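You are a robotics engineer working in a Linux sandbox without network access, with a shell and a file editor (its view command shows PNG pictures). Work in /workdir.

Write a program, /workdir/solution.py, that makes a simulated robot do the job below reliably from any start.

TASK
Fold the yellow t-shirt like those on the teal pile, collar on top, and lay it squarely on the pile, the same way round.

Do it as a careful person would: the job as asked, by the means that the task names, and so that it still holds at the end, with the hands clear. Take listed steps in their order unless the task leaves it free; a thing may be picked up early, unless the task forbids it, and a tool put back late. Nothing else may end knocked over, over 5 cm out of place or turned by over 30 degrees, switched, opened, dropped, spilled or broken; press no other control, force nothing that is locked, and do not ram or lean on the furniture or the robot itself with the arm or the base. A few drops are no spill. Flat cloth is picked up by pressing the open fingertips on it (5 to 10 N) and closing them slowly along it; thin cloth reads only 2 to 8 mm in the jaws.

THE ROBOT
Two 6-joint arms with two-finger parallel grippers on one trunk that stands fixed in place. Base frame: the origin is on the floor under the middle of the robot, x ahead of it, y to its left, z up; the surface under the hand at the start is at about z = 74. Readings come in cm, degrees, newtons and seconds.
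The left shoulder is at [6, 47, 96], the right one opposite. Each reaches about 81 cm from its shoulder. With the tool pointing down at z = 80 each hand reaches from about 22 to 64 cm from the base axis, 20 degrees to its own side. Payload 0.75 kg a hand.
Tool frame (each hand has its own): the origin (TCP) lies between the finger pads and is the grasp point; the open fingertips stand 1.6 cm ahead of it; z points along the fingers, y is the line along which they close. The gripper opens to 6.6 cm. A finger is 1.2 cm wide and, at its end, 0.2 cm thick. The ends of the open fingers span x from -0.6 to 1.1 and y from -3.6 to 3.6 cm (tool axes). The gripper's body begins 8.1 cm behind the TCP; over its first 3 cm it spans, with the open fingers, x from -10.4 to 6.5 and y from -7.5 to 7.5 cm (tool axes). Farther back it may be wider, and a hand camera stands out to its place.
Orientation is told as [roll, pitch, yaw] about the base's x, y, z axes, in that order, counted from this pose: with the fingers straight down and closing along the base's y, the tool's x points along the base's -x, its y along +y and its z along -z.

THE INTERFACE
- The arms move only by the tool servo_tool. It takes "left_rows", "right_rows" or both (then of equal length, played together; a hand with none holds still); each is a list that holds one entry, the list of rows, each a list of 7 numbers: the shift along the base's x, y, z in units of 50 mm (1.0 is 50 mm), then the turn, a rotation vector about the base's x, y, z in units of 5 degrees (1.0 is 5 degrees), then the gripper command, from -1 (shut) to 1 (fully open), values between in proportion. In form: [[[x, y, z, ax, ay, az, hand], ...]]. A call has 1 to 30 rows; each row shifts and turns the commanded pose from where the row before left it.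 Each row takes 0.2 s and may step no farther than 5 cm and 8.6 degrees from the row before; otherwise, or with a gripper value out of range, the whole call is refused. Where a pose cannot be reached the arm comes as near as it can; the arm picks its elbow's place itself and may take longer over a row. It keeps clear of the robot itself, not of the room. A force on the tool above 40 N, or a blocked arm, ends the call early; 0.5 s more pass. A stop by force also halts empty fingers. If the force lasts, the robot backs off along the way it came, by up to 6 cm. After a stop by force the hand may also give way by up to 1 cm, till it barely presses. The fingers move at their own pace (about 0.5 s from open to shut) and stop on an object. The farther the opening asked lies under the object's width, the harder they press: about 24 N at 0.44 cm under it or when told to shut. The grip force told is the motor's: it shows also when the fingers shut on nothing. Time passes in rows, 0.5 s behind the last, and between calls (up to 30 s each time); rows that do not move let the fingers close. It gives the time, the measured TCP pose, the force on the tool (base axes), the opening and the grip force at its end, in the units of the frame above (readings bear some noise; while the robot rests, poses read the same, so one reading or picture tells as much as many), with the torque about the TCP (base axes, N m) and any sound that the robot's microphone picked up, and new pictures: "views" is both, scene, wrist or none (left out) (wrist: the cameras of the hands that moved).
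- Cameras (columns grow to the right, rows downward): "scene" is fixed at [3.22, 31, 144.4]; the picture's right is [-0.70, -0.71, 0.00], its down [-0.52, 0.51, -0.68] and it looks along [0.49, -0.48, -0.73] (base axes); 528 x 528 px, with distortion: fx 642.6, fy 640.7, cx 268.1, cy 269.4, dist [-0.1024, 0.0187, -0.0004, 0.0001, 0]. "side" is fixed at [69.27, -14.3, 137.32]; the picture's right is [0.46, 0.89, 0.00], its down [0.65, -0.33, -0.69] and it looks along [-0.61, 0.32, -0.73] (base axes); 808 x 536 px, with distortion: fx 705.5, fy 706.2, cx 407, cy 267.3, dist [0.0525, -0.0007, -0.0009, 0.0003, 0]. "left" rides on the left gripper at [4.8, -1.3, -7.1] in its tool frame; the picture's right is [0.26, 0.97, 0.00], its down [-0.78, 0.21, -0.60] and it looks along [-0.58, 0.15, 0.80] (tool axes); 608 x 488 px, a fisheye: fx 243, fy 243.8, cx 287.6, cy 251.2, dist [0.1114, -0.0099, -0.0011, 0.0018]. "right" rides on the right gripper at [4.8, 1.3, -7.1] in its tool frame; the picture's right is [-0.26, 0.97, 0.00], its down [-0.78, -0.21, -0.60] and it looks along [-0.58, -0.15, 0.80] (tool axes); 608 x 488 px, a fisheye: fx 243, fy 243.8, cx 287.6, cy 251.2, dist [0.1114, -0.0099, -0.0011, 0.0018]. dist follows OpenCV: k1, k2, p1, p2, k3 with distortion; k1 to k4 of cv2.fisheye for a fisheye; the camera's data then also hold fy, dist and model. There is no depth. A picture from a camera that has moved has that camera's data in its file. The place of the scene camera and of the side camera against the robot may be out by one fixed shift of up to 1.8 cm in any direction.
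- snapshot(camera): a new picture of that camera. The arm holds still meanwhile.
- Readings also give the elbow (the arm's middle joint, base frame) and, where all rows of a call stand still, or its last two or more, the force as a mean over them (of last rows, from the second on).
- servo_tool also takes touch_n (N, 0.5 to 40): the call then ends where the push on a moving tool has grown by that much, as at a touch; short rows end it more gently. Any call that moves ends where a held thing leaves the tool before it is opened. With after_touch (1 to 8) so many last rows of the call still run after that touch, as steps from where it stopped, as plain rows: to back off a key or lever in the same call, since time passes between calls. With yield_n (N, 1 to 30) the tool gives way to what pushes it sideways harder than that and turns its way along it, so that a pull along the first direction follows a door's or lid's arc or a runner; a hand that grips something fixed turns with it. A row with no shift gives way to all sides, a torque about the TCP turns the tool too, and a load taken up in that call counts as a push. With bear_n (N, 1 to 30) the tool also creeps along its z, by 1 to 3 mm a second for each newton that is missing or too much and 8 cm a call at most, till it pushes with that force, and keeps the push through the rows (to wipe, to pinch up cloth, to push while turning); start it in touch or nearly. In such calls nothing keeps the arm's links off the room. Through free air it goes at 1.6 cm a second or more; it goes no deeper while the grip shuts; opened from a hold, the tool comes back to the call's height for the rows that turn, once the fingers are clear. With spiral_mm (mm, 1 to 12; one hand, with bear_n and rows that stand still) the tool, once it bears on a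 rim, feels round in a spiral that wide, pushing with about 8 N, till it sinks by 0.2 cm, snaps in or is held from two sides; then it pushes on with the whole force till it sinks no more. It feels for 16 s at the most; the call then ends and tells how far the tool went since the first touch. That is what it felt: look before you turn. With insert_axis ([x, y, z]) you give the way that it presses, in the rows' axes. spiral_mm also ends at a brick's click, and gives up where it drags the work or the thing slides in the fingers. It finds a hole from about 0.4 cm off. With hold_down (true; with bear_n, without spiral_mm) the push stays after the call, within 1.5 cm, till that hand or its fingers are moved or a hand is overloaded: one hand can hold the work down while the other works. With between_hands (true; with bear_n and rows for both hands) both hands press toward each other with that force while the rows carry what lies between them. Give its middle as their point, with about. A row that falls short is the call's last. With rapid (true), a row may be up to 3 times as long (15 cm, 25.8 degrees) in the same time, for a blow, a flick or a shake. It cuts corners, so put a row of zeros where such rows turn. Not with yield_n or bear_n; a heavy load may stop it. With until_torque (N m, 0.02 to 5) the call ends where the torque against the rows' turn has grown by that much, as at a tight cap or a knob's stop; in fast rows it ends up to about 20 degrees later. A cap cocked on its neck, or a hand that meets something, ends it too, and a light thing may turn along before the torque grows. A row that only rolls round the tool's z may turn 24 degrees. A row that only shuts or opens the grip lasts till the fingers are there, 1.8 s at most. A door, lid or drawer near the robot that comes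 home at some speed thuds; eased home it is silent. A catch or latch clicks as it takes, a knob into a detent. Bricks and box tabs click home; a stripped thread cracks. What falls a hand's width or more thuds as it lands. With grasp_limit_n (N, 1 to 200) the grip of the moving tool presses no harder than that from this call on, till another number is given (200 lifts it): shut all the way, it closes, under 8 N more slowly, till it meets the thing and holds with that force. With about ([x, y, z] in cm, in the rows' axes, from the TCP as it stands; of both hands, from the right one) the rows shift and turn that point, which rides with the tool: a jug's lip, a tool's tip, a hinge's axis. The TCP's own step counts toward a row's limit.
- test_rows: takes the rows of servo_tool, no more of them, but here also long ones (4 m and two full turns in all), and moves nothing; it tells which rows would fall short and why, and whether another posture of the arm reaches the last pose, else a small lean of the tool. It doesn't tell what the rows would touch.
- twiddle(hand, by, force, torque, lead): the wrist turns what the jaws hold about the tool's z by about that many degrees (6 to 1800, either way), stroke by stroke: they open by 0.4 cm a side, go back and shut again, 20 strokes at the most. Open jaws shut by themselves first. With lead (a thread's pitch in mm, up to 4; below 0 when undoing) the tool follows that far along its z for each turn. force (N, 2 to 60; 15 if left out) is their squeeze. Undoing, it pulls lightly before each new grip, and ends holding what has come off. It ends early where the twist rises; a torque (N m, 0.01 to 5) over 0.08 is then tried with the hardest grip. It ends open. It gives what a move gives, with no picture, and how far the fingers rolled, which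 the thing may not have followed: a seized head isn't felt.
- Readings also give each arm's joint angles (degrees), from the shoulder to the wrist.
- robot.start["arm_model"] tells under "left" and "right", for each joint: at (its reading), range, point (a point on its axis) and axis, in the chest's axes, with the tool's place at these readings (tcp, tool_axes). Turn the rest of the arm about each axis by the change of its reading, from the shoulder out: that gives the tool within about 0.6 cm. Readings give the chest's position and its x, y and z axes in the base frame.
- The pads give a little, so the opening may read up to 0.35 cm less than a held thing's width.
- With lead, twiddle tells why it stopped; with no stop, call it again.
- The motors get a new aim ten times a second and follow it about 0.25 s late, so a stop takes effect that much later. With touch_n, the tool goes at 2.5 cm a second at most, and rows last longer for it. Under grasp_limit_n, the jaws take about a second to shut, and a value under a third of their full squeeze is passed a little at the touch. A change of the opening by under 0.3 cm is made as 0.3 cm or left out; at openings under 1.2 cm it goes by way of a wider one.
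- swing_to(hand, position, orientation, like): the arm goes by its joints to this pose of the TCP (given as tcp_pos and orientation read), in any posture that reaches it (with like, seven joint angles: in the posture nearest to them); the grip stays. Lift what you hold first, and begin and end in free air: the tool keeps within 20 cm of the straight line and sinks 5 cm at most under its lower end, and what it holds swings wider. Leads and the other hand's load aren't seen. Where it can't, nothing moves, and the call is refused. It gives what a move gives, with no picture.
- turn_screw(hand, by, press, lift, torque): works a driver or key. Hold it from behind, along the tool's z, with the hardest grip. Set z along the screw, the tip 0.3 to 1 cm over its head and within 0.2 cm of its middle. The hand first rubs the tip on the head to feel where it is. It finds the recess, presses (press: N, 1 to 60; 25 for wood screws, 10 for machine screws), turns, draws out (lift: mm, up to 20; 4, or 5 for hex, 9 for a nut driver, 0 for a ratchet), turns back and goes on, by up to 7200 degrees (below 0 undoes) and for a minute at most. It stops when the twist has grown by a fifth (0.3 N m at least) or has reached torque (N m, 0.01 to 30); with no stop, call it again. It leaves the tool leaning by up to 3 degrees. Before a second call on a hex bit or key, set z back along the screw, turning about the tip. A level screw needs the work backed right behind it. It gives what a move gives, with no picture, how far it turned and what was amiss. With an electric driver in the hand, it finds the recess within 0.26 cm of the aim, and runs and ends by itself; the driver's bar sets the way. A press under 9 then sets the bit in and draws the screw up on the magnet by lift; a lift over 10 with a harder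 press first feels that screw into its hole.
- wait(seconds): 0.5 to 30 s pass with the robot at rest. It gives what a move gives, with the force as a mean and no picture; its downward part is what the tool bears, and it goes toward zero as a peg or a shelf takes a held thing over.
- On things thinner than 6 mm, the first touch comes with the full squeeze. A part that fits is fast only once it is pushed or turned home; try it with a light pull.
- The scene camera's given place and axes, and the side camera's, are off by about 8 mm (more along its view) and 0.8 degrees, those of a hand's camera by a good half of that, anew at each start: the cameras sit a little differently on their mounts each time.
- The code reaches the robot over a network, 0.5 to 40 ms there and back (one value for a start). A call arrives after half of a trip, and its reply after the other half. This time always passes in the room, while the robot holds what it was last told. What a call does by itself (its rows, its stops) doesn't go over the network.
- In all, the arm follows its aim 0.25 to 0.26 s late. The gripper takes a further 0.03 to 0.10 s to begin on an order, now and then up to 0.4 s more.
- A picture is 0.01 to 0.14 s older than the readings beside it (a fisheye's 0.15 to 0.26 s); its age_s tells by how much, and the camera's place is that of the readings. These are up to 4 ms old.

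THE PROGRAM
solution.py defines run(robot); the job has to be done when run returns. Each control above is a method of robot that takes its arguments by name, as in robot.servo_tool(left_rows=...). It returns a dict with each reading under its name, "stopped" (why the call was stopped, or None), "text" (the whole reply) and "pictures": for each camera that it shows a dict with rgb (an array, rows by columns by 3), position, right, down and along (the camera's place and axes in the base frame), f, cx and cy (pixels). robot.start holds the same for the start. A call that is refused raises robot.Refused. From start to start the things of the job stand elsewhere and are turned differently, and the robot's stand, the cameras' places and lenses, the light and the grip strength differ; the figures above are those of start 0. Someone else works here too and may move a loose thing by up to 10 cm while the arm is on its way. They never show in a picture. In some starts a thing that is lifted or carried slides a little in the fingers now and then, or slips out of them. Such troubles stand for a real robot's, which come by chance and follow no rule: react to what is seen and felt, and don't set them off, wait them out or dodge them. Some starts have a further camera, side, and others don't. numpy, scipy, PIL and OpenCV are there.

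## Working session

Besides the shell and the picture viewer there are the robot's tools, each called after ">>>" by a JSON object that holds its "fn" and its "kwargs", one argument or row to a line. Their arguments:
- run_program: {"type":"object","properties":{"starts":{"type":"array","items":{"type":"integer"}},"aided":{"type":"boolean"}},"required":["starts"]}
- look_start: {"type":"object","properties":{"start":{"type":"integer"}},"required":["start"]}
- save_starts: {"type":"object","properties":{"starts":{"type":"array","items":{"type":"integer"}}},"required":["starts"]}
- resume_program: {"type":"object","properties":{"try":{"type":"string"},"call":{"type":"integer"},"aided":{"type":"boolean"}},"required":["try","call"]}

Start 0 reads:
time: 0.0
left_tcp_pos: [37.43, 18.64, 98.74]
left_orientation: [0.6, 0.6, -0.1]
left_ft_force: [-0.3, 0.3, -0.1]
left_wrist_torque: [0.02, -0.03, -0.02]
left_opening: 6.59
left_grip_force: 0.2
left_joint angles: [42.1, 14.0, 0.0, 85.6, 0.0, 81.3, 41.9]
left_elbow: [15.71, 38.32, 123.69]
right_tcp_pos: [33.7, -10.73, 100.97]
right_orientation: [-0.6, 0.5, 0.0]
right_ft_force: [0.0, -0.3, -0.2]
right_wrist_torque: [0.01, -0.03, 0.0]
right_opening: 6.59
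right_grip_force: 0.1
right_joint angles: [52.6, 20.2, 0.0, 72.0, 0.1, 88.7, 52.6]
right_elbow: [15.7, -34.29, 122.09]
chest position: [-0.01, 0.01, 96.0]
chest axes: [[1.0, 0.0, 0.0], [0.0, 1.0, 0.0], [0.0, 0.0, 1.0]]
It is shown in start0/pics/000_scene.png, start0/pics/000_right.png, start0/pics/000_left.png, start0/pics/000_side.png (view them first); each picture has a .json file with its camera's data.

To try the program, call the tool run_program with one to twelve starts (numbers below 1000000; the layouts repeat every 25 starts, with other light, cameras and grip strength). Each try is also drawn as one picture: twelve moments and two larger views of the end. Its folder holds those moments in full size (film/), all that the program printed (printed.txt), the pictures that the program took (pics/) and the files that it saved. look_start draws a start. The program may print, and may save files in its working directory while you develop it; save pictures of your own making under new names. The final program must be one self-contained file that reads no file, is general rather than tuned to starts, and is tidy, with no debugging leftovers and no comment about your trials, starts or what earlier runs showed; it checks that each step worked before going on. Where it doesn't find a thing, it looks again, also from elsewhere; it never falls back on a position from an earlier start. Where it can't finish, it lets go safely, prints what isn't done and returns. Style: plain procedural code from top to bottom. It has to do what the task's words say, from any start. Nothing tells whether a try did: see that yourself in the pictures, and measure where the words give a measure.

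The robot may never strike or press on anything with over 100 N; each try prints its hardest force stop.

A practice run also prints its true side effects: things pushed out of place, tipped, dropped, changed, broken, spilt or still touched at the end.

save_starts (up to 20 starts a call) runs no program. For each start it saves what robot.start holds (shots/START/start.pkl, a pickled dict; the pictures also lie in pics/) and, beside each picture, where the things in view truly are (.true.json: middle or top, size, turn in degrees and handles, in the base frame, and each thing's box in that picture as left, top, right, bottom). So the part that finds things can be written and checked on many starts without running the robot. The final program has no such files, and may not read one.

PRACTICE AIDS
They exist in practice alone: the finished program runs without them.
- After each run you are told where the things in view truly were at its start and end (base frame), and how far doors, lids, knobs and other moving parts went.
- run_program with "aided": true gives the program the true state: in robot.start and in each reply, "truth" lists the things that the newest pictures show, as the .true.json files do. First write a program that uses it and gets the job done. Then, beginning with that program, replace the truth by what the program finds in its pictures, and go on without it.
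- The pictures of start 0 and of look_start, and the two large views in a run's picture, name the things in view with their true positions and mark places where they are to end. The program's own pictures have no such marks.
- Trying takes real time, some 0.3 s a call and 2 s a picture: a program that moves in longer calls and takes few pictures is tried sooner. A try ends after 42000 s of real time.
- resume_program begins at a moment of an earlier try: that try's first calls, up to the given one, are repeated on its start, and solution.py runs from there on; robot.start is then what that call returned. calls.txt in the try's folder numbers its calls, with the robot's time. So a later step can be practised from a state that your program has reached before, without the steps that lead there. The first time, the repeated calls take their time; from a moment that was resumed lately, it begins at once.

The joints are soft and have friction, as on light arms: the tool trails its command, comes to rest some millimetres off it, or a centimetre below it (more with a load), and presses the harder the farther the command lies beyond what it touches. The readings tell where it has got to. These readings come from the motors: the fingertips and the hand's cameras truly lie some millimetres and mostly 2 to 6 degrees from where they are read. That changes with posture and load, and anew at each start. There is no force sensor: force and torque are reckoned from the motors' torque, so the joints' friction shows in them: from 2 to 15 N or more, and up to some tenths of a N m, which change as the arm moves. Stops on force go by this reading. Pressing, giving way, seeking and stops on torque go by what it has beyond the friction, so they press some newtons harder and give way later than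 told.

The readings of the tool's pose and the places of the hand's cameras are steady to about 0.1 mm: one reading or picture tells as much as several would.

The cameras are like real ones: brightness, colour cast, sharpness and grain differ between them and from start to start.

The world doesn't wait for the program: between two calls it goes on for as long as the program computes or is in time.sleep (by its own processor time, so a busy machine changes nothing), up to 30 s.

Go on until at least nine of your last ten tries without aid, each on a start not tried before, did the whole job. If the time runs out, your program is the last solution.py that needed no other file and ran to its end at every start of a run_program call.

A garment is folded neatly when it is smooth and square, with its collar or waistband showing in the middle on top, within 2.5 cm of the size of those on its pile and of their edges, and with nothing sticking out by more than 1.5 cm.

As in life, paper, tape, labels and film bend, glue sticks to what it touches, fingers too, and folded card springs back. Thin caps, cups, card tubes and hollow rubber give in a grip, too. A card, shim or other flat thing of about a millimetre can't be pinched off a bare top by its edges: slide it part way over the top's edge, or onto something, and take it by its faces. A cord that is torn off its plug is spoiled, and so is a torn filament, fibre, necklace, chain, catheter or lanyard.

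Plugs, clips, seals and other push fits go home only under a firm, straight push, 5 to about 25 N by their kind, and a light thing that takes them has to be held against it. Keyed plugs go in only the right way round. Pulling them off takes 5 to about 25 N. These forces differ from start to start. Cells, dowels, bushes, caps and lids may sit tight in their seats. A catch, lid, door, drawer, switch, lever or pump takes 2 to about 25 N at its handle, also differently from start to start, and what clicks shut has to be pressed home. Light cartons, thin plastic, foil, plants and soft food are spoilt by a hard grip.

```bash
cd /workdir; ls -laR . | head -60; cat start0/pics/*.json; nproc; free -g; python3 -V; pip list 2>/dev/null
```

```text
.:
total 16
drwxr-xr-x  4 agent agent 4096 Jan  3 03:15 .
drwxr-xr-x 22 root  root  4096 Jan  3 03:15 ..
drwxr-xr-x  2 agent agent 4096 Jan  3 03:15 pics
drwxr-xr-x  3 agent agent 4096 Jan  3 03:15 start0

./pics:
total 8
drwxr-xr-x 2 agent agent 4096 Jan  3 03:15 .
drwxr-xr-x 4 agent agent 4096 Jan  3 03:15 ..

./start0:
total 12
drwxr-xr-x 3 agent agent 4096 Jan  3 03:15 .
drwxr-xr-x 4 agent agent 4096 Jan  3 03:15 ..
drwxr-xr-x 2 agent agent 4096 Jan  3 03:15 pics

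./start0/pics:
total 1776
drwxr-xr-x 2 agent agent   4096 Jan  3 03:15 .
drwxr-xr-x 3 agent agent   4096 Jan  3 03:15 ..
-rw-r--r-- 1 agent agent    272 Jan  1  1970 000_left.json
-rw-r--r-- 1 agent agent 354458 Jan  1  1970 000_left.png
-rw-r--r-- 1 agent agent    274 Jan  1  1970 000_right.json
-rw-r--r-- 1 agent agent 361185 Jan  1  1970 000_right.png
-rw-r--r-- 1 agent agent    272 Jan  1  1970 000_scene.json
-rw-r--r-- 1 agent agent 380890 Jan  1  1970 000_scene.png
-rw-r--r-- 1 agent agent    274 Jan  1  1970 000_side.json
-rw-r--r-- 1 agent agent 690303 Jan  1  1970 000_side.png
{"position": [32.68, 17.37, 105.86], "right": [-0.2543, 0.967, 0.0141], "down": [0.7819, 0.1971, 0.5914], "along": [0.5691, 0.1614, -0.8063], "f": 243.0, "cx": 287.6, "cy": 251.2, "fy": 243.8, "dist": [0.1114, -0.0099, -0.0011, 0.0018], "model": "fisheye", "age_s": 0.186}{"position": [29.0, -9.38, 108.09], "right": [0.2564, 0.9665, -0.0113], "down": [0.7811, -0.2003, 0.5915], "along": [0.5693, -0.1605, -0.8063], "f": 243.0, "cx": 287.6, "cy": 251.2, "fy": 243.8, "dist": [0.1114, -0.0099, -0.0011, 0.0018], "model": "fisheye", "age_s": 0.186}{"position": [3.22, 31.0, 144.4], "right": [-0.7016, -0.7126, 0.0], "down": [-0.522, 0.5139, -0.6808], "along": [0.4851, -0.4776, -0.7325], "f": 642.6, "cx": 268.1, "cy": 269.4, "fy": 640.7, "dist": [-0.1024, 0.0187, -0.0004, 0.0001, 0], "model": "radial", "age_s": 0.082}{"position": [69.27, -14.3, 137.32], "right": [0.4593, 0.8883, 0.0], "down": [0.6461, -0.3341, -0.6862], "along": [-0.6095, 0.3152, -0.7274], "f": 705.5, "cx": 407.0, "cy": 267.3, "fy": 706.2, "dist": [0.0525, -0.0007, -0.0009, 0.0003, 0], "model": "radial", "age_s": 0.101}2
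               total        used        free      shared  buff/cache   available
Mem:               3           0           3           0           0           3
Swap:              0           0           0
Python 3.13.15
```

View /workdir/start0/pics/000_scene.png

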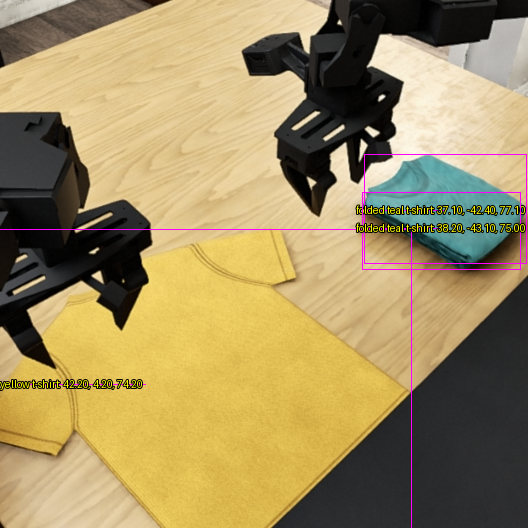

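View /workdir/start0/pics/000_side.png

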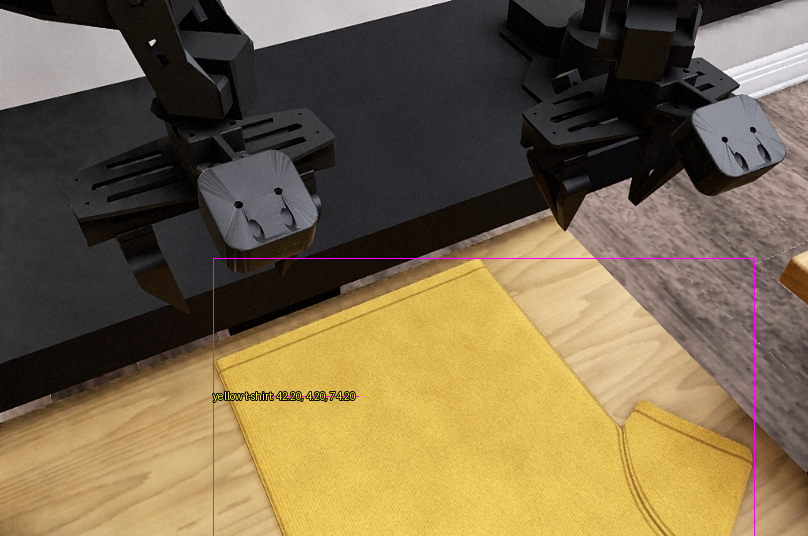

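View /workdir/start0/pics/000_left.png

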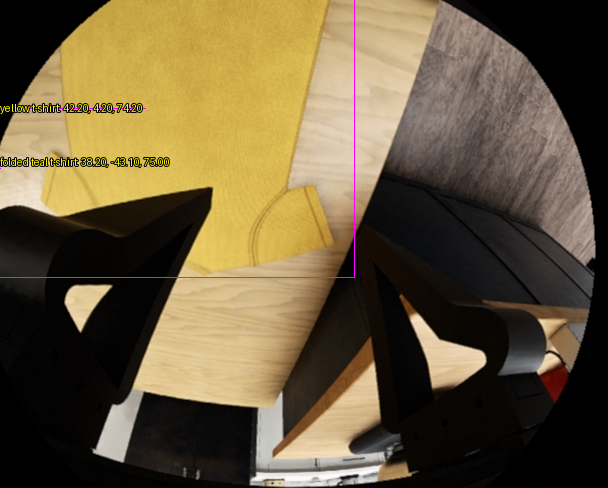

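View /workdir/start0/pics/000_right.png

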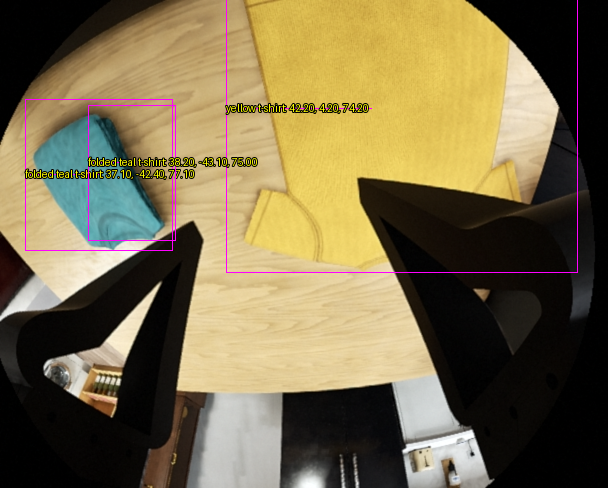

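>>> {"fn": "save_starts", "kwargs": {
  "starts": [0,1,2,3,4,5,6,7,8,9,10,11,12,13,14,15,16,17,18,19]
}}

```text
shots/0: start.pkl, pics/000_scene.true.json, pics/000_right.true.json, pics/000_left.true.json, pics/000_side.true.json
shots/1: start.pkl, pics/000_scene.true.json, pics/000_right.true.json, pics/000_left.true.json, pics/000_side.true.json
shots/2: start.pkl, pics/000_scene.true.json, pics/000_right.true.json, pics/000_left.true.json, pics/000_side.true.json
shots/3: start.pkl, pics/000_scene.true.json, pics/000_right.true.json, pics/000_left.true.json, pics/000_side.true.json
shots/4: start.pkl, pics/000_scene.true.json, pics/000_right.true.json, pics/000_left.true.json, pics/000_side.true.json
shots/5: start.pkl, pics/000_scene.true.json, pics/000_right.true.json, pics/000_left.true.json, pics/000_side.true.json
shots/6: start.pkl, pics/000_scene.true.json, pics/000_right.true.json, pics/000_left.true.json, pics/000_side.true.json
shots/7: start.pkl, pics/000_scene.true.json, pics/000_right.true.json, pics/000_left.true.json, pics/000_side.true.json
shots/8: start.pkl, pics/000_scene.true.json, pics/000_right.true.json, pics/000_left.true.json, pics/000_side.true.json
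shots/9: start.pkl, pics/000_scene.true.json, pics/000_right.true.json, pics/000_left.true.json, pics/000_side.true.json
shots/10: start.pkl, pics/000_scene.true.json, pics/000_right.true.json, pics/000_left.true.json, pics/000_side.true.json
shots/11: start.pkl, pics/000_scene.true.json, pics/000_right.true.json, pics/000_left.true.json, pics/000_side.true.json
shots/12: start.pkl, pics/000_scene.true.json, pics/000_right.true.json, pics/000_left.true.json, pics/000_side.true.json
shots/13: start.pkl, pics/000_scene.true.json, pics/000_right.true.json, pics/000_left.true.json, pics/000_side.true.json
shots/14: start.pkl, pics/000_scene.true.json, pics/000_right.true.json, pics/000_left.true.json, pics/000_side.true.json
shots/15: start.pkl, pics/000_scene.true.json, pics/000_right.true.json, pics/000_left.true.json, pics/000_side.true.json
shots/16: start.pkl, pics/000_scene.true.json, pics/000_right.true.json, pics/000_left.true.json, pics/000_side.true.json
shots/17: start.pkl, pics/000_scene.true.json, pics/000_right.true.json, pics/000_left.true.json, pics/000_side.true.json
shots/18: start.pkl, pics/000_scene.true.json, pics/000_right.true.json, pics/000_left.true.json, pics/000_side.true.json
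shots/19: start.pkl, pics/000_scene.true.json, pics/000_right.true.json, pics/000_left.true.json, pics/000_side.true.json
```

>>> {"fn": "save_starts", "kwargs": {
  "starts": [20,21,22,23,24]
}}

```text
shots/20: start.pkl, pics/000_scene.true.json, pics/000_right.true.json, pics/000_left.true.json, pics/000_side.true.json
shots/21: start.pkl, pics/000_scene.true.json, pics/000_right.true.json, pics/000_left.true.json, pics/000_side.true.json
shots/22: start.pkl, pics/000_scene.true.json, pics/000_right.true.json, pics/000_left.true.json, pics/000_side.true.json
shots/23: start.pkl, pics/000_scene.true.json, pics/000_right.true.json, pics/000_left.true.json, pics/000_side.true.json
shots/24: start.pkl, pics/000_scene.true.json, pics/000_right.true.json, pics/000_left.true.json, pics/000_side.true.json
```

```bash
cd /workdir; ls shots/0 shots/0/pics; cat shots/0/pics/000_scene.true.json; echo; python3 -c "
import pickle,numpy as np
d=pickle.load(open('shots/0/start.pkl','rb'))
for k,v in d.items():
    if k=='pictures':
        for c,p in v.items(): print(c,{a:(b.shape if hasattr(b,'shape') else b) for a,b in p.items()})
    else: print(k,repr(v))
"
python3 - <<'E'
import json,glob
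for s in range(25):
    seen={}
    for f in sorted(glob.glob(f'shots/{s}/pics/*.true.json')):
        j=json.load(open(f))
        for t in (j if isinstance(j,list) else j['things']):
            t=dict(t); t.pop('box',None)
            seen[json.dumps(t)]=1
    print(s)
    for k in seen: print('   ',k)
E
```

```text
shots/0:
pics
start.pkl

shots/0/pics:
000_left.json
000_left.png
000_left.true.json
000_right.json
000_right.png
000_right.true.json
000_scene.json
000_scene.png
000_scene.true.json
000_side.json
000_side.png
000_side.true.json
{"time_s": 0.0, "things": [{"name": "yellow t-shirt", "centre": [42.2, 4.2, 74.2], "corners": [[53.6, 29.5, 74.3], [19.0, 20.7, 74.2], [19.1, -12.6, 74.2], [53.8, -21.0, 74.3]], "top_z": 74.8, "own_corners": [[19.1, -12.6, 74.2], [19.0, 20.7, 74.2], [53.6, 29.5, 74.3], [53.8, -21.0, 74.3]], "lies_open": 1.0, "neck": [62.5, 4.3, 74.2], "box": [-7, 229, 411, 542]}, {"name": "folded teal t-shirt", "centre": [37.1, -42.4, 77.1], "size": [18.9, 22.9, 2.1], "yaw": -88.0, "tilt": 0, "foot_top_z": [76.1, 78.2], "box": [364, 154, 526, 263]}, {"name": "folded teal t-shirt", "centre": [38.2, -43.1, 75.0], "size": [18.9, 22.9, 2.1], "yaw": -90.0, "tilt": 0, "foot_top_z": [73.8, 76.2], "box": [362, 192, 520, 269]}]}
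stopped None
text 'time: 0.0\nleft_tcp_pos: [37.43, 18.64, 98.74]\nleft_orientation: [0.6, 0.6, -0.1]\nleft_ft_force: [-0.3, 0.3, -0.1]\nleft_wrist_torque: [0.02, -0.03, -0.02]\nleft_opening: 6.59\nleft_grip_force: 0.2\nleft_joint angles: [42.1, 14.0, 0.0, 85.6, 0.0, 81.3, 41.9]\nleft_elbow: [15.71, 38.32, 123.69]\nright_tcp_pos: [33.7, -10.73, 100.97]\nright_orientation: [-0.6, 0.5, 0.0]\nright_ft_force: [0.0, -0.3, -0.2]\nright_wrist_torque: [0.01, -0.03, 0.0]\nright_opening: 6.59\nright_grip_force: 0.1\nright_joint angles: [52.6, 20.2, 0.0, 72.0, 0.1, 88.7, 52.6]\nright_elbow: [15.7, -34.29, 122.09]\nchest position: [-0.01, 0.01, 96.0]\nchest axes: [[1.0, 0.0, 0.0], [0.0, 1.0, 0.0], [0.0, 0.0, 1.0]]'
time 0.0
left_tcp_pos [37.43, 18.64, 98.74]
left_orientation [0.6, 0.6, -0.1]
left_ft_force [-0.3, 0.3, -0.1]
left_wrist_torque [0.02, -0.03, -0.02]
left_opening 6.59
left_grip_force 0.2
left_joint angles [42.1, 14.0, 0.0, 85.6, 0.0, 81.3, 41.9]
left_elbow [15.71, 38.32, 123.69]
right_tcp_pos [33.7, -10.73, 100.97]
right_orientation [-0.6, 0.5, 0.0]
right_ft_force [0.0, -0.3, -0.2]
right_wrist_torque [0.01, -0.03, 0.0]
right_opening 6.59
right_grip_force 0.1
right_joint angles [52.6, 20.2, 0.0, 72.0, 0.1, 88.7, 52.6]
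right_elbow [15.7, -34.29, 122.09]
chest position [-0.01, 0.01, 96.0]
chest axes [[1.0, 0.0, 0.0], [0.0, 1.0, 0.0], [0.0, 0.0, 1.0]]
scene {'position': (3,), 'right': (3,), 'down': (3,), 'along': (3,), 'f': 642.6, 'cx': 268.1, 'cy': 269.4, 'fy': 640.7, 'dist': (5,), 'model': 'radial', 'age_s': 0.082, 'rgb': (528, 528, 3)}
right {'position': (3,), 'right': (3,), 'down': (3,), 'along': (3,), 'f': 243.0, 'cx': 287.6, 'cy': 251.2, 'fy': 243.8, 'dist': (4,), 'model': 'fisheye', 'age_s': 0.186, 'rgb': (488, 608, 3)}
left {'position': (3,), 'right': (3,), 'down': (3,), 'along': (3,), 'f': 243.0, 'cx': 287.6, 'cy': 251.2, 'fy': 243.8, 'dist': (4,), 'model': 'fisheye', 'age_s': 0.186, 'rgb': (488, 608, 3)}
side {'position': (3,), 'right': (3,), 'down': (3,), 'along': (3,), 'f': 705.5, 'cx': 407.0, 'cy': 267.3, 'fy': 706.2, 'dist': (5,), 'model': 'radial', 'age_s': 0.101, 'rgb': (536, 808, 3)}
arm_model {'left': {'at': [42.07, 13.99, 0.0, 85.55, -0.04, 81.32, 41.95], 'range': [[-175.0, 175.0], [-104.0, 70.0], [0.0, 0.0], [2.0, 178.0], [-175.0, 175.0], [-105.0, 126.0], [-175.0, 175.0]], 'point': [[6.0, 47.0, -4.8], [6.0, 47.0, 0.0], [6.0, 47.0, 0.0], [15.67, 38.27, 27.67], [30.31, 25.05, 24.36], [37.63, 18.44, 22.7], [37.52, 18.55, 12.23]], 'axis': [[0.0, 0.0, -1.0], [0.6701, 0.7423, 0.0], [0.0, 0.0, 0.0], [0.6701, 0.7423, 0.0], [-0.732, 0.6608, 0.1657], [0.6702, 0.7422, 0.0007], [0.0106, -0.0105, 0.9999]], 'slides': [False, False, False, False, False, False, False], 'tcp': [37.43, 18.65, 2.73], 'tool_axes': [[-1.0, 0.0015, 0.0099], [0.0016, 0.9999, 0.0105], [-0.0098, 0.0105, -0.9999]]}, 'right': {'at': [52.61, 20.21, 0.0, 71.96, 0.07, 88.67, 52.56], 'range': [[-175.0, 175.0], [-104.0, 70.0], [0.0, 0.0], [2.0, 178.0], [-175.0, 175.0], [-105.0, 126.0], [-175.0, 175.0]], 'point': [[6.0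, -47.0, -4.81], [6.0, -47.0, 0.0], [6.0, -47.0, 0.0], [15.69, -34.32, 26.09], [27.83, -18.45, 25.33], [33.89, -10.51, 24.95], [33.79, -10.62, 14.48]], 'axis': [[0.0, 0.0, 1.0], [-0.7945, 0.6073, 0.0], [0.0, 0.0, 0.0], [-0.7945, 0.6073, 0.0], [0.6068, 0.7939, -0.038], [-0.7945, 0.6073, 0.0013], [-0.01, -0.0109, -0.9999]], 'slides': [False, False, False, False, False, False, False], 'tcp': [33.7, -10.73, 4.98], 'tool_axes': [[-1.0, 0.0, 0.0092], [-0.0001, 0.9999, -0.0109], [-0.0092, -0.0109, -0.9999]]}}
0
    {"name": "yellow t-shirt", "centre": [42.2, 4.2, 74.2], "corners": [[53.6, 29.5, 74.3], [19.0, 20.7, 74.2], [19.1, -12.6, 74.2], [53.8, -21.0, 74.3]], "top_z": 74.8, "own_corners": [[19.1, -12.6, 74.2], [19.0, 20.7, 74.2], [53.6, 29.5, 74.3], [53.8, -21.0, 74.3]], "lies_open": 1.0, "neck": [62.5, 4.3, 74.2]}
    {"name": "folded teal t-shirt", "centre": [37.1, -42.4, 77.1], "size": [18.9, 22.9, 2.1], "yaw": -88.0, "tilt": 0, "foot_top_z": [76.1, 78.2]}
    {"name": "folded teal t-shirt", "centre": [38.2, -43.1, 75.0], "size": [18.9, 22.9, 2.1], "yaw": -90.0, "tilt": 0, "foot_top_z": [73.8, 76.2]}
1
    {"name": "yellow t-shirt", "centre": [42.6, 10.3, 74.2], "corners": [[20.6, 28.4, 74.2], [18.4, -4.8, 74.2], [52.4, -15.7, 74.3], [55.7, 34.7, 74.3]], "top_z": 74.9, "own_corners": [[18.4, -4.8, 74.2], [20.6, 28.4, 74.2], [55.7, 34.7, 74.3], [52.4, -15.7, 74.3]], "lies_open": 1.0, "neck": [62.8, 8.9, 74.2]}
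    {"name": "folded teal t-shirt", "centre": [49.2, -30.9, 77.1], "size": [18.9, 22.9, 2.1], "yaw": -86.0, "tilt": 0, "foot_top_z": [76.1, 78.2]}
    {"name": "folded teal t-shirt", "centre": [50.6, -31.5, 75.0], "size": [18.9, 22.9, 2.1], "yaw": -89.0, "tilt": 0, "foot_top_z": [73.8, 76.2]}
2
    {"name": "yellow t-shirt", "centre": [42.3, 5.0, 74.2], "corners": [[20.3, 23.1, 74.2], [18.1, -10.2, 74.2], [52.1, -21.0, 74.3], [55.4, 29.4, 74.3]], "top_z": 74.8, "own_corners": [[18.1, -10.2, 74.2], [20.3, 23.1, 74.2], [55.4, 29.4, 74.3], [52.1, -21.0, 74.3]], "lies_open": 1.0, "neck": [62.5, 3.7, 74.2]}
3
    {"name": "yellow t-shirt", "centre": [42.7, 1.3, 74.2], "corners": [[54.7, 26.3, 74.3], [19.9, 18.4, 74.2], [19.2, -14.9, 74.2], [53.7, -24.2, 74.3]], "top_z": 74.8, "own_corners": [[19.2, -14.9, 74.2], [19.9, 18.4, 74.2], [54.7, 26.3, 74.3], [53.7, -24.2, 74.3]], "lies_open": 1.0, "neck": [63.0, 0.9, 74.2]}
    {"name": "folded teal t-shirt", "centre": [42.5, -36.6, 77.1], "size": [18.9, 22.9, 2.1], "yaw": -91.0, "tilt": 0, "foot_top_z": [76.1, 78.2]}
    {"name": "folded teal t-shirt", "centre": [43.6, -37.5, 75.0], "size": [18.9, 22.9, 2.1], "yaw": -94.0, "tilt": 0, "foot_top_z": [73.8, 76.2]}
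4
    {"name": "yellow t-shirt", "centre": [42.1, 5.8, 74.2], "corners": [[53.8, 30.9, 74.3], [19.1, 22.6, 74.2], [18.8, -10.7, 74.2], [53.4, -19.5, 74.3]], "top_z": 74.8, "own_corners": [[18.8, -10.7, 74.2], [19.1, 22.6, 74.2], [53.8, 30.9, 74.3], [53.4, -19.5, 74.3]], "lies_open": 1.0, "neck": [62.4, 5.6, 74.2]}
    {"name": "folded teal t-shirt", "centre": [35.4, -31.5, 77.1], "size": [18.9, 22.9, 2.1], "yaw": -99.0, "tilt": 0, "foot_top_z": [76.1, 78.2]}
    {"name": "folded teal t-shirt", "centre": [36.3, -33.0, 75.0], "size": [18.9, 22.9, 2.1], "yaw": -101.0, "tilt": 0, "foot_top_z": [73.8, 76.2]}
5
    {"name": "yellow t-shirt", "centre": [42.3, 1.7, 74.2], "corners": [[53.7, 27.0, 74.3], [19.1, 18.2, 74.2], [19.2, -15.1, 74.2], [53.9, -23.5, 74.3]], "top_z": 74.8, "own_corners": [[19.2, -15.1, 74.2], [19.1, 18.2, 74.2], [53.7, 27.0, 74.3], [53.9, -23.5, 74.3]], "lies_open": 1.0, "neck": [62.6, 1.8, 74.2]}
    {"name": "folded teal t-shirt", "centre": [38.2, -38.4, 77.1], "size": [18.9, 22.9, 2.1], "yaw": -88.0, "tilt": 0, "foot_top_z": [76.1, 78.2]}
    {"name": "folded teal t-shirt", "centre": [39.3, -39.2, 75.0], "size": [18.9, 22.9, 2.1], "yaw": -91.0, "tilt": 0, "foot_top_z": [73.8, 76.2]}
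6
    {"name": "yellow t-shirt", "centre": [43.5, 6.5, 74.2], "corners": [[54.8, 31.8, 74.3], [20.2, 22.9, 74.2], [20.5, -10.3, 74.2], [55.2, -18.6, 74.3]], "top_z": 74.9, "own_corners": [[20.5, -10.3, 74.2], [20.2, 22.9, 74.2], [54.8, 31.8, 74.3], [55.2, -18.6, 74.3]], "lies_open": 1.0, "neck": [63.8, 6.7, 74.2]}
    {"name": "folded teal t-shirt", "centre": [50.3, -36.5, 77.1], "size": [18.9, 22.9, 2.1], "yaw": -104.0, "tilt": 0, "foot_top_z": [76.1, 78.2]}
    {"name": "folded teal t-shirt", "centre": [51.0, -37.7, 75.0], "size": [18.9, 22.9, 2.1], "yaw": -107.0, "tilt": 0, "foot_top_z": [73.8, 76.2]}
7
    {"name": "yellow t-shirt", "centre": [42.9, 1.9, 74.2], "corners": [[21.2, 20.4, 74.2], [18.5, -12.7, 74.2], [52.3, -24.1, 74.3], [56.4, 26.2, 74.3]], "top_z": 74.9, "own_corners": [[18.5, -12.7, 74.2], [21.2, 20.4, 74.2], [56.4, 26.2, 74.3], [52.3, -24.1, 74.3]], "lies_open": 1.0, "neck": [63.1, 0.3, 74.2]}
    {"name": "folded teal t-shirt", "centre": [38.7, -39.4, 77.1], "size": [18.9, 22.9, 2.1], "yaw": -81.0, "tilt": 0, "foot_top_z": [76.1, 78.2]}
    {"name": "folded teal t-shirt", "centre": [40.0, -39.5, 75.0], "size": [18.9, 22.9, 2.1], "yaw": -84.0, "tilt": 0, "foot_top_z": [73.8, 76.2]}
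8
    {"name": "yellow t-shirt", "centre": [42.7, 8.5, 74.2], "corners": [[52.0, 34.6, 74.3], [18.2, 23.1, 74.2], [21.0, -10.1, 74.2], [56.2, -15.7, 74.3]], "top_z": 75.0, "own_corners": [[21.0, -10.1, 74.2], [18.2, 23.1, 74.2], [52.0, 34.6, 74.3], [56.2, -15.7, 74.3]], "lies_open": 1.0, "neck": [62.9, 10.1, 74.2]}
    {"name": "folded teal t-shirt", "centre": [43.1, -33.2, 77.1], "size": [18.9, 22.9, 2.1], "yaw": -97.0, "tilt": 0, "foot_top_z": [76.1, 78.2]}
    {"name": "folded teal t-shirt", "centre": [43.9, -34.7, 75.0], "size": [18.9, 22.9, 2.1], "yaw": -100.0, "tilt": 0, "foot_top_z": [73.8, 76.2]}
    {"name": "stand mixer", "centre": [75.0, 63.0, 105.2], "size": [25.4, 35.0, 22.4], "yaw": 90.0, "tilt": 0, "foot_top_z": [94.0, 116.4]}
9
    {"name": "yellow t-shirt", "centre": [43.0, 3.5, 74.2], "corners": [[21.6, 22.4, 74.2], [18.3, -10.8, 74.2], [52.0, -22.7, 74.3], [56.9, 27.5, 74.3]], "top_z": 74.8, "own_corners": [[18.3, -10.8, 74.2], [21.6, 22.4, 74.2], [56.9, 27.5, 74.3], [52.0, -22.7, 74.3]], "lies_open": 1.0, "neck": [63.2, 1.6, 74.2]}
    {"name": "folded teal t-shirt", "centre": [46.7, -40.4, 77.1], "size": [18.9, 22.9, 2.1], "yaw": -61.0, "tilt": 0, "foot_top_z": [76.1, 78.2]}
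    {"name": "folded teal t-shirt", "centre": [47.9, -40.9, 75.0], "size": [18.9, 22.9, 2.1], "yaw": -63.0, "tilt": 0, "foot_top_z": [73.8, 76.2]}
10
    {"name": "yellow t-shirt", "centre": [42.5, -1.2, 74.2], "corners": [[53.8, 24.1, 74.3], [19.2, 15.3, 74.2], [19.5, -18.0, 74.2], [54.2, -26.3, 74.3]], "top_z": 74.8, "own_corners": [[19.5, -18.0, 74.2], [19.2, 15.3, 74.2], [53.8, 24.1, 74.3], [54.2, -26.3, 74.3]], "lies_open": 1.0, "neck": [62.8, -1.1, 74.2]}
    {"name": "folded teal t-shirt", "centre": [29.7, -39.9, 77.1], "size": [18.9, 22.9, 2.1], "yaw": -88.0, "tilt": 0, "foot_top_z": [76.1, 78.2]}
    {"name": "folded teal t-shirt", "centre": [30.9, -40.6, 75.0], "size": [18.9, 22.9, 2.1], "yaw": -90.0, "tilt": 0, "foot_top_z": [73.8, 76.2]}
11
    {"name": "yellow t-shirt", "centre": [43.4, 6.7, 74.2], "corners": [[54.0, 32.3, 74.3], [19.7, 22.5, 74.2], [20.9, -10.7, 74.2], [55.8, -18.1, 74.3]], "top_z": 74.8, "own_corners": [[20.9, -10.7, 74.2], [19.7, 22.5, 74.2], [54.0, 32.3, 74.3], [55.8, -18.1, 74.3]], "lies_open": 1.0, "neck": [63.7, 7.4, 74.2]}
    {"name": "folded teal t-shirt", "centre": [39.9, -30.0, 77.1], "size": [18.9, 22.9, 2.1], "yaw": -100.0, "tilt": 0, "foot_top_z": [76.1, 78.2]}
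    {"name": "folded teal t-shirt", "centre": [40.7, -31.4, 75.0], "size": [18.9, 22.9, 2.1], "yaw": -102.0, "tilt": 0, "foot_top_z": [73.8, 76.2]}
12
    {"name": "yellow t-shirt", "centre": [44.1, 8.5, 74.2], "corners": [[54.1, 34.4, 74.3], [20.0, 23.8, 74.2], [22.0, -9.4, 74.2], [57.0, -16.0, 74.3]], "top_z": 74.8, "own_corners": [[22.0, -9.4, 74.2], [20.0, 23.8, 74.2], [54.1, 34.4, 74.3], [57.0, -16.0, 74.3]], "lies_open": 1.0, "neck": [64.4, 9.7, 74.2]}
    {"name": "folded teal t-shirt", "centre": [49.0, -35.8, 77.1], "size": [18.9, 22.9, 2.1], "yaw": -105.0, "tilt": 0, "foot_top_z": [76.1, 78.2]}
13
    {"name": "yellow t-shirt", "centre": [44.8, 7.7, 74.2], "corners": [[22.1, 25.0, 74.2], [21.2, -8.3, 74.2], [55.6, -17.9, 74.3], [57.0, 32.6, 74.3]], "top_z": 74.9, "own_corners": [[21.2, -8.3, 74.2], [22.1, 25.0, 74.2], [57.0, 32.6, 74.3], [55.6, -17.9, 74.3]], "lies_open": 1.0, "neck": [65.1, 7.1, 74.2]}
    {"name": "folded teal t-shirt", "centre": [36.3, -34.7, 77.1], "size": [18.9, 22.9, 2.1], "yaw": -109.0, "tilt": 0, "foot_top_z": [76.1, 78.2]}
    {"name": "folded teal t-shirt", "centre": [36.9, -35.6, 75.0], "size": [18.9, 22.9, 2.1], "yaw": -112.0, "tilt": 0, "foot_top_z": [73.8, 76.2]}
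14
    {"name": "yellow t-shirt", "centre": [41.5, -1.2, 74.2], "corners": [[52.4, 24.3, 74.3], [18.0, 14.9, 74.2], [18.7, -18.4, 74.2], [53.6, -26.2, 74.3]], "top_z": 74.8, "own_corners": [[18.7, -18.4, 74.2], [18.0, 14.9, 74.2], [52.4, 24.3, 74.3], [53.6, -26.2, 74.3]], "lies_open": 1.0, "neck": [61.8, -0.7, 74.2]}
    {"name": "folded teal t-shirt", "centre": [40.8, -47.0, 77.1], "size": [18.9, 22.9, 2.1], "yaw": -73.0, "tilt": 0, "foot_top_z": [76.1, 78.2]}
    {"name": "folded teal t-shirt", "centre": [42.1, -47.0, 75.0], "size": [18.9, 22.9, 2.1], "yaw": -76.0, "tilt": 0, "foot_top_z": [73.8, 76.2]}
15
    {"name": "yellow t-shirt", "centre": [42.1, -0.4, 74.2], "corners": [[52.1, 25.5, 74.3], [18.0, 14.9, 74.2], [20.0, -18.4, 74.2], [55.1, -24.9, 74.3]], "top_z": 74.8, "own_corners": [[20.0, -18.4, 74.2], [18.0, 14.9, 74.2], [52.1, 25.5, 74.3], [55.1, -24.9, 74.3]], "lies_open": 1.0, "neck": [62.4, 0.8, 74.2]}
    {"name": "folded teal t-shirt", "centre": [36.6, -46.7, 77.1], "size": [18.9, 22.9, 2.1], "yaw": -110.0, "tilt": 0, "foot_top_z": [76.1, 78.2]}
    {"name": "folded teal t-shirt", "centre": [37.2, -47.5, 75.0], "size": [18.9, 22.9, 2.1], "yaw": -112.0, "tilt": 0, "foot_top_z": [73.8, 76.2]}
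16
    {"name": "yellow t-shirt", "centre": [45.9, 5.4, 74.2], "corners": [[57.6, 30.5, 74.3], [22.9, 22.2, 74.2], [22.6, -11.1, 74.2], [57.2, -19.9, 74.3]], "top_z": 74.8, "own_corners": [[22.6, -11.1, 74.2], [22.9, 22.2, 74.2], [57.6, 30.5, 74.3], [57.2, -19.9, 74.3]], "lies_open": 1.0, "neck": [66.2, 5.3, 74.2]}
    {"name": "folded teal t-shirt", "centre": [41.7, -33.2, 77.1], "size": [18.9, 22.9, 2.1], "yaw": -110.0, "tilt": 0, "foot_top_z": [76.1, 78.2]}
    {"name": "folded teal t-shirt", "centre": [42.3, -34.0, 75.0], "size": [18.9, 22.9, 2.1], "yaw": -112.0, "tilt": 0, "foot_top_z": [73.8, 76.2]}
17
    {"name": "yellow t-shirt", "centre": [42.1, -3.5, 74.2], "corners": [[52.2, 22.3, 74.3], [18.1, 11.9, 74.2], [19.9, -21.3, 74.2], [54.7, -28.0, 74.2]], "top_z": 75.0, "own_corners": [[19.9, -21.3, 74.2], [18.1, 11.9, 74.2], [52.2, 22.3, 74.3], [54.7, -28.0, 74.2]], "lies_open": 1.0, "neck": [62.4, -2.4, 74.2]}
    {"name": "folded teal t-shirt", "centre": [44.9, -43.3, 77.1], "size": [18.9, 22.9, 2.1], "yaw": -116.0, "tilt": 0, "foot_top_z": [76.1, 78.2]}
    {"name": "folded teal t-shirt", "centre": [45.4, -44.0, 75.0], "size": [18.9, 22.9, 2.1], "yaw": -118.0, "tilt": 0, "foot_top_z": [73.8, 76.2]}
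18
    {"name": "yellow t-shirt", "centre": [45.0, 8.8, 74.2], "corners": [[24.2, 28.3, 74.2], [19.9, -4.8, 74.2], [53.2, -17.7, 74.3], [59.6, 32.4, 74.3]], "top_z": 74.8, "own_corners": [[19.9, -4.8, 74.2], [24.2, 28.3, 74.2], [59.6, 32.4, 74.3], [53.2, -17.7, 74.3]], "lies_open": 1.0, "neck": [65.1, 6.2, 74.2]}
    {"name": "folded teal t-shirt", "centre": [46.6, -31.8, 77.1], "size": [18.9, 22.9, 2.1], "yaw": -108.0, "tilt": 0, "foot_top_z": [76.1, 78.2]}
    {"name": "folded teal t-shirt", "centre": [47.2, -32.7, 75.0], "size": [18.9, 22.9, 2.1], "yaw": -110.0, "tilt": 0, "foot_top_z": [73.8, 76.2]}
19
    {"name": "yellow t-shirt", "centre": [43.1, 13.5, 74.2], "corners": [[51.7, 39.8, 74.3], [18.3, 27.5, 74.2], [21.9, -5.6, 74.2], [57.3, -10.4, 74.3]], "top_z": 74.8, "own_corners": [[21.9, -5.6, 74.2], [18.3, 27.5, 74.2], [51.7, 39.8, 74.3], [57.3, -10.4, 74.3]], "lies_open": 1.0, "neck": [63.3, 15.7, 74.2]}
    {"name": "folded teal t-shirt", "centre": [35.7, -31.8, 77.1], "size": [18.9, 22.9, 2.1], "yaw": -55.0, "tilt": 0, "foot_top_z": [76.1, 78.2]}
    {"name": "folded teal t-shirt", "centre": [36.9, -32.2, 75.0], "size": [18.9, 22.9, 2.1], "yaw": -58.0, "tilt": 0, "foot_top_z": [73.8, 76.2]}
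20
    {"name": "yellow t-shirt", "centre": [43.5, 4.5, 74.2], "corners": [[55.3, 29.6, 74.3], [20.5, 21.4, 74.2], [20.2, -11.9, 74.2], [54.7, -20.9, 74.3]], "top_z": 74.8, "own_corners": [[20.2, -11.9, 74.2], [20.5, 21.4, 74.2], [55.3, 29.6, 74.3], [54.7, -20.9, 74.3]], "lies_open": 1.0, "neck": [63.8, 4.3, 74.2]}
21
    {"name": "yellow t-shirt", "centre": [43.9, 4.4, 74.2], "corners": [[22.8, 23.6, 74.2], [19.0, -9.5, 74.2], [52.4, -22.0, 74.3], [58.2, 28.2, 74.3]], "top_z": 74.8, "own_corners": [[19.0, -9.5, 74.2], [22.8, 23.6, 74.2], [58.2, 28.2, 74.3], [52.4, -22.0, 74.3]], "lies_open": 1.0, "neck": [64.1, 2.1, 74.2]}
    {"name": "folded teal t-shirt", "centre": [35.8, -42.1, 77.1], "size": [18.9, 22.9, 2.1], "yaw": -80.0, "tilt": 0, "foot_top_z": [76.1, 78.2]}
    {"name": "folded teal t-shirt", "centre": [37.2, -42.0, 75.0], "size": [18.9, 22.9, 2.1], "yaw": -82.0, "tilt": 0, "foot_top_z": [73.8, 76.2]}
22
    {"name": "yellow t-shirt", "centre": [42.6, 4.6, 74.2], "corners": [[21.0, 23.3, 74.2], [18.1, -9.9, 74.2], [51.8, -21.5, 74.3], [56.3, 28.8, 74.3]], "top_z": 74.8, "own_corners": [[18.1, -9.9, 74.2], [21.0, 23.3, 74.2], [56.3, 28.8, 74.3], [51.8, -21.5, 74.3]], "lies_open": 1.0, "neck": [62.8, 2.8, 74.2]}
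    {"name": "folded teal t-shirt", "centre": [38.7, -39.8, 77.1], "size": [18.9, 22.9, 2.1], "yaw": -77.0, "tilt": 0, "foot_top_z": [76.1, 78.2]}
    {"name": "folded teal t-shirt", "centre": [40.0, -39.7, 75.0], "size": [18.9, 22.9, 2.1], "yaw": -79.0, "tilt": 0, "foot_top_z": [73.8, 76.2]}
23
    {"name": "yellow t-shirt", "centre": [41.4, 2.0, 74.2], "corners": [[53.2, 27.1, 74.3], [18.5, 18.9, 74.2], [18.1, -14.4, 74.2], [52.6, -23.4, 74.3]], "top_z": 74.8, "own_corners": [[18.1, -14.4, 74.2], [18.5, 18.9, 74.2], [53.2, 27.1, 74.3], [52.6, -23.4, 74.3]], "lies_open": 1.0, "neck": [61.7, 1.7, 74.2]}
    {"name": "folded teal t-shirt", "centre": [41.4, -46.9, 77.1], "size": [18.9, 22.9, 2.1], "yaw": -103.0, "tilt": 0, "foot_top_z": [76.1, 78.2]}
    {"name": "folded teal t-shirt", "centre": [42.1, -48.2, 75.0], "size": [18.9, 22.9, 2.1], "yaw": -106.0, "tilt": 0, "foot_top_z": [73.8, 76.2]}
24
    {"name": "yellow t-shirt", "centre": [42.9, 7.4, 74.2], "corners": [[54.0, 32.8, 74.3], [19.5, 23.7, 74.2], [20.0, -9.6, 74.2], [54.8, -17.6, 74.3]], "top_z": 74.8, "own_corners": [[20.0, -9.6, 74.2], [19.5, 23.7, 74.2], [54.0, 32.8, 74.3], [54.8, -17.6, 74.3]], "lies_open": 1.0, "neck": [63.2, 7.7, 74.2]}
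    {"name": "folded teal t-shirt", "centre": [35.1, -33.6, 77.1], "size": [18.9, 22.9, 2.1], "yaw": -118.0, "tilt": 0, "foot_top_z": [76.1, 78.2]}
    {"name": "folded teal t-shirt", "centre": [35.5, -34.3, 75.0], "size": [18.9, 22.9, 2.1], "yaw": -120.0, "tilt": 0, "foot_top_z": [73.8, 76.2]}
```

```bash
cd /workdir; mkdir -p dev; cat > dev/mont.py <<'E'
import cv2,numpy as np,sys
def mont(ims,cols,w=None):
    if w: ims=[cv2.resize(i,(w,int(i.shape[0]*w/i.shape[1])),interpolation=cv2.INTER_AREA) for i in ims]
    h=max(i.shape[0] for i in ims); w=max(i.shape[1] for i in ims)
    rows=(len(ims)+cols-1)//cols
    out=np.zeros((rows*h,cols*w,3),np.uint8)
    for k,i in enumerate(ims):
        r,c=divmod(k,cols); out[r*h:r*h+i.shape[0],c*w:c*w+i.shape[1]]=i
    return out
if __name__=='__main__':
    out,cols,w=sys.argv[1],int(sys.argv[2]),int(sys.argv[3])
    ims=[]
    for f in sys.argv[4:]:
        i=cv2.imread(f)
        if i is None: continue
        cv2.putText(i,f[-26:],(4,16),0,0.55,(0,0,255),2); ims.append(i)
    cv2.imwrite(out,mont(ims,cols,w))
E
python3 - <<'E'
import sys; sys.path.insert(0,'dev')
from mont import mont
import cv2,pickle
for cam in ['scene','right']:
    ims=[]
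    for s in range(25):
        d=pickle.load(open(f'shots/{s}/start.pkl','rb'))
        i=d['pictures'][cam]['rgb'][:,:,::-1].copy()
        cv2.putText(i,str(s),(10,40),0,1.3,(0,0,255),3)
        ims.append(i)
        if cam=='scene':
            p=d['pictures'][cam]
            print(s,list(d['pictures']),p['position'],p['along'],p['f'],p['rgb'].shape,d['left_tcp_pos'],d['right_tcp_pos'],d['chest position'],d['arm_model']['left']['point'][1], d['pictures']['left']['f'],d['pictures']['left']['rgb'].shape)
    cv2.imwrite(f'dev/all_{cam}.png',mont(ims,5,380))
E
```

```text
0 ['scene', 'right', 'left', 'side'] [  3.22  31.   144.4 ] [ 0.4851 -0.4776 -0.7325] 642.6 (528, 528, 3) [37.43, 18.64, 98.74] [33.7, -10.73, 100.97] [-0.01, 0.01, 96.0] [6.0, 47.0, 0.0] 243.0 (488, 608, 3)
1 ['scene', 'right', 'left', 'side'] [ 95.25  32.41 162.2 ] [-0.6281 -0.3108 -0.7134] 642.6 (528, 528, 3) [39.73, 24.88, 103.76] [34.93, -5.84, 100.09] [0.0, -0.0, 96.0] [6.0, 47.0, 0.0] 243.0 (488, 608, 3)
2 ['scene', 'right', 'left', 'side'] [ 83.44   9.09 124.08] [-0.8372 -0.0614 -0.5434] 642.6 (528, 528, 3) [30.47, 18.14, 107.67] [27.49, -9.16, 107.63] [0.0, -0.01, 96.0] [6.0, 47.0, 0.0] 243.0 (488, 608, 3)
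3 ['scene', 'right', 'left', 'side'] [  3.96 -38.17 135.88] [ 0.43    0.6617 -0.6142] 642.6 (528, 528, 3) [36.73, 19.99, 98.18] [32.49, -14.08, 105.48] [-0.01, -0.0, 96.0] [6.0, 47.0, 0.0] 243.0 (488, 608, 3)
4 ['scene', 'right', 'left', 'side'] [ -7.89  39.06 139.05] [ 0.6593 -0.4392 -0.6102] 604.1 (528, 528, 3) [42.98, 29.85, 97.68] [28.42, -6.02, 107.05] [-0.02, 0.01, 95.98] [6.0, 47.0, 0.0] 243.0 (488, 608, 3)
5 ['scene', 'right', 'left', 'side'] [ 74.08  -6.57 136.15] [-0.685   0.1776 -0.7065] 571.8 (528, 528, 3) [40.11, 21.84, 99.17] [32.62, -13.78, 104.73] [-0.0, 0.0, 96.0] [6.0, 47.0, 0.0] 243.0 (488, 608, 3)
6 ['scene', 'right', 'left', 'side'] [ 78.81  20.84 129.2 ] [-0.7456 -0.269  -0.6097] 630.3 (528, 528, 3) [37.27, 19.01, 97.73] [33.46, -11.34, 103.48] [-0.01, -0.01, 95.99] [6.0, 47.0, 0.0] 243.0 (488, 608, 3)
7 ['scene', 'right', 'left', 'side'] [ 76.37  24.29 130.07] [-0.7213 -0.3224 -0.613 ] 642.6 (528, 528, 3) [36.09, 21.09, 98.5] [33.08, -12.49, 104.69] [-0.01, 0.02, 96.01] [6.0, 47.0, 0.0] 243.0 (488, 608, 3)
8 ['scene', 'right', 'left', 'side'] [ 68.1   10.57 146.69] [-0.5959  0.0245 -0.8027] 601.6 (528, 528, 3) [46.07, 28.9, 97.09] [34.71, -6.87, 101.51] [-0.0, -0.0, 96.01] [6.0, 47.0, 0.0] 243.0 (488, 608, 3)
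9 ['scene', 'right', 'left', 'side'] [ 84.32   1.47 124.02] [-0.84    0.0232 -0.542 ] 617.0 (528, 528, 3) [36.64, 20.23, 103.44] [32.26, -14.47, 99.92] [0.0, -0.01, 96.01] [6.0, 47.0, 0.0] 243.0 (488, 608, 3)
10 ['scene', 'right', 'left', 'side'] [ -2.14 -34.54 145.39] [ 0.5099  0.4708 -0.72  ] 626.9 (528, 528, 3) [34.58, 7.96, 103.98] [38.64, -21.84, 100.91] [0.0, -0.0, 96.0] [6.0, 47.0, 0.0] 243.0 (488, 608, 3)
11 ['scene', 'right', 'left', 'side'] [ 66.91 -27.85 127.83] [-0.58    0.5752 -0.5769] 639.2 (528, 528, 3) [33.18, 25.54, 107.73] [28.47, -5.46, 106.19] [-0.0, -0.0, 95.99] [6.0, 47.0, 0.0] 243.0 (488, 608, 3)
12 ['scene', 'right', 'left', 'side'] [-11.25  39.92 130.16] [ 0.676  -0.5324 -0.5094] 642.6 (528, 528, 3) [36.28, 20.83, 102.1] [28.39, -5.88, 103.01] [0.01, -0.01, 96.01] [6.0, 47.0, 0.0] 243.0 (488, 608, 3)
13 ['scene', 'right', 'left', 'side'] [ 83.36 -13.68 123.78] [-0.7907  0.3149 -0.5249] 642.6 (528, 528, 3) [34.66, 23.47, 107.65] [33.9, -10.2, 99.11] [0.0, -0.01, 95.99] [6.0, 47.0, 0.0] 243.0 (488, 608, 3)
14 ['scene', 'right', 'left', 'side'] [ 66.78  -4.52 143.02] [-0.5977 -0.0343 -0.801 ] 642.6 (528, 528, 3) [34.27, 8.84, 100.41] [35.55, -22.16, 104.62] [-0.01, 0.01, 96.0] [6.0, 47.0, 0.0] 243.0 (488, 608, 3)
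15 ['scene', 'right', 'left', 'side'] [113.51   8.54 141.45] [-0.8336 -0.1684 -0.5261] 642.6 (528, 528, 3) [34.09, 9.65, 101.48] [41.27, -22.53, 98.96] [-0.01, -0.0, 96.0] [6.0, 47.0, 0.0] 243.0 (488, 608, 3)
16 ['scene', 'right', 'left', 'side'] [ 28.24 -48.77 122.73] [ 0.0021  0.8909 -0.4542] 642.6 (528, 528, 3) [34.74, 23.35, 107.18] [28.49, -5.78, 105.39] [-0.01, -0.0, 96.01] [6.0, 47.0, 0.0] 243.0 (488, 608, 3)
17 ['scene', 'right', 'left', 'side'] [  1.28 -38.56 141.07] [ 0.4939  0.56   -0.6652] 642.6 (528, 528, 3) [28.04, 7.56, 107.27] [35.87, -21.56, 102.38] [-0.01, -0.02, 96.0] [6.0, 47.0, 0.0] 243.0 (488, 608, 3)
18 ['scene', 'right', 'left', 'side'] [ -1.01  37.05 140.84] [ 0.5361 -0.5114 -0.6716] 642.6 (528, 528, 3) [35.79, 21.65, 104.24] [28.28, -6.57, 105.77] [-0.0, -0.01, 96.0] [6.0, 47.0, 0.0] 243.0 (488, 608, 3)
19 ['scene', 'right', 'left', 'side'] [ 55.29  41.47 142.14] [-0.3714 -0.511  -0.7752] 642.6 (528, 528, 3) [35.93, 28.12, 99.1] [35.0, -5.1, 97.24] [-0.01, 0.01, 95.99] [6.0, 47.0, 0.0] 243.0 (488, 608, 3)
20 ['scene', 'right', 'left', 'side'] [ -5.66  47.46 123.21] [ 0.5328 -0.7224 -0.4408] 642.6 (528, 528, 3) [32.34, 14.45, 102.98] [27.56, -8.86, 106.42] [-0.02, -0.01, 95.99] [6.0, 47.0, 0.0] 243.0 (488, 608, 3)
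21 ['scene', 'right', 'left', 'side'] [ 56.47 -30.36 141.16] [-0.4287  0.4907 -0.7586] 642.6 (528, 528, 3) [32.75, 13.58, 99.19] [33.64, -10.95, 104.47] [0.0, 0.01, 96.0] [6.0, 47.0, 0.0] 243.0 (488, 608, 3)
22 ['scene', 'right', 'left', 'side'] [ 73.42   9.12 137.27] [-0.6761 -0.1457 -0.7222] 638.1 (528, 528, 3) [33.09, 12.69, 99.83] [33.5, -11.5, 104.1] [0.01, -0.0, 95.99] [6.0, 47.0, 0.0] 243.0 (488, 608, 3)
23 ['scene', 'right', 'left', 'side'] [ 54.06 -38.87 135.34] [-0.4132  0.598  -0.6868] 642.6 (528, 528, 3) [32.3, 14.62, 100.55] [32.18, -14.75, 101.06] [0.01, -0.01, 95.99] [6.0, 47.0, 0.0] 243.0 (488, 608, 3)
24 ['scene', 'right', 'left', 'side'] [115.14   3.06 143.51] [-0.841   0.066  -0.5371] 642.6 (528, 528, 3) [38.37, 25.5, 105.77] [34.62, -7.39, 97.2] [0.01, -0.0, 95.99] [6.0, 47.0, 0.0] 243.0 (488, 608, 3)
```

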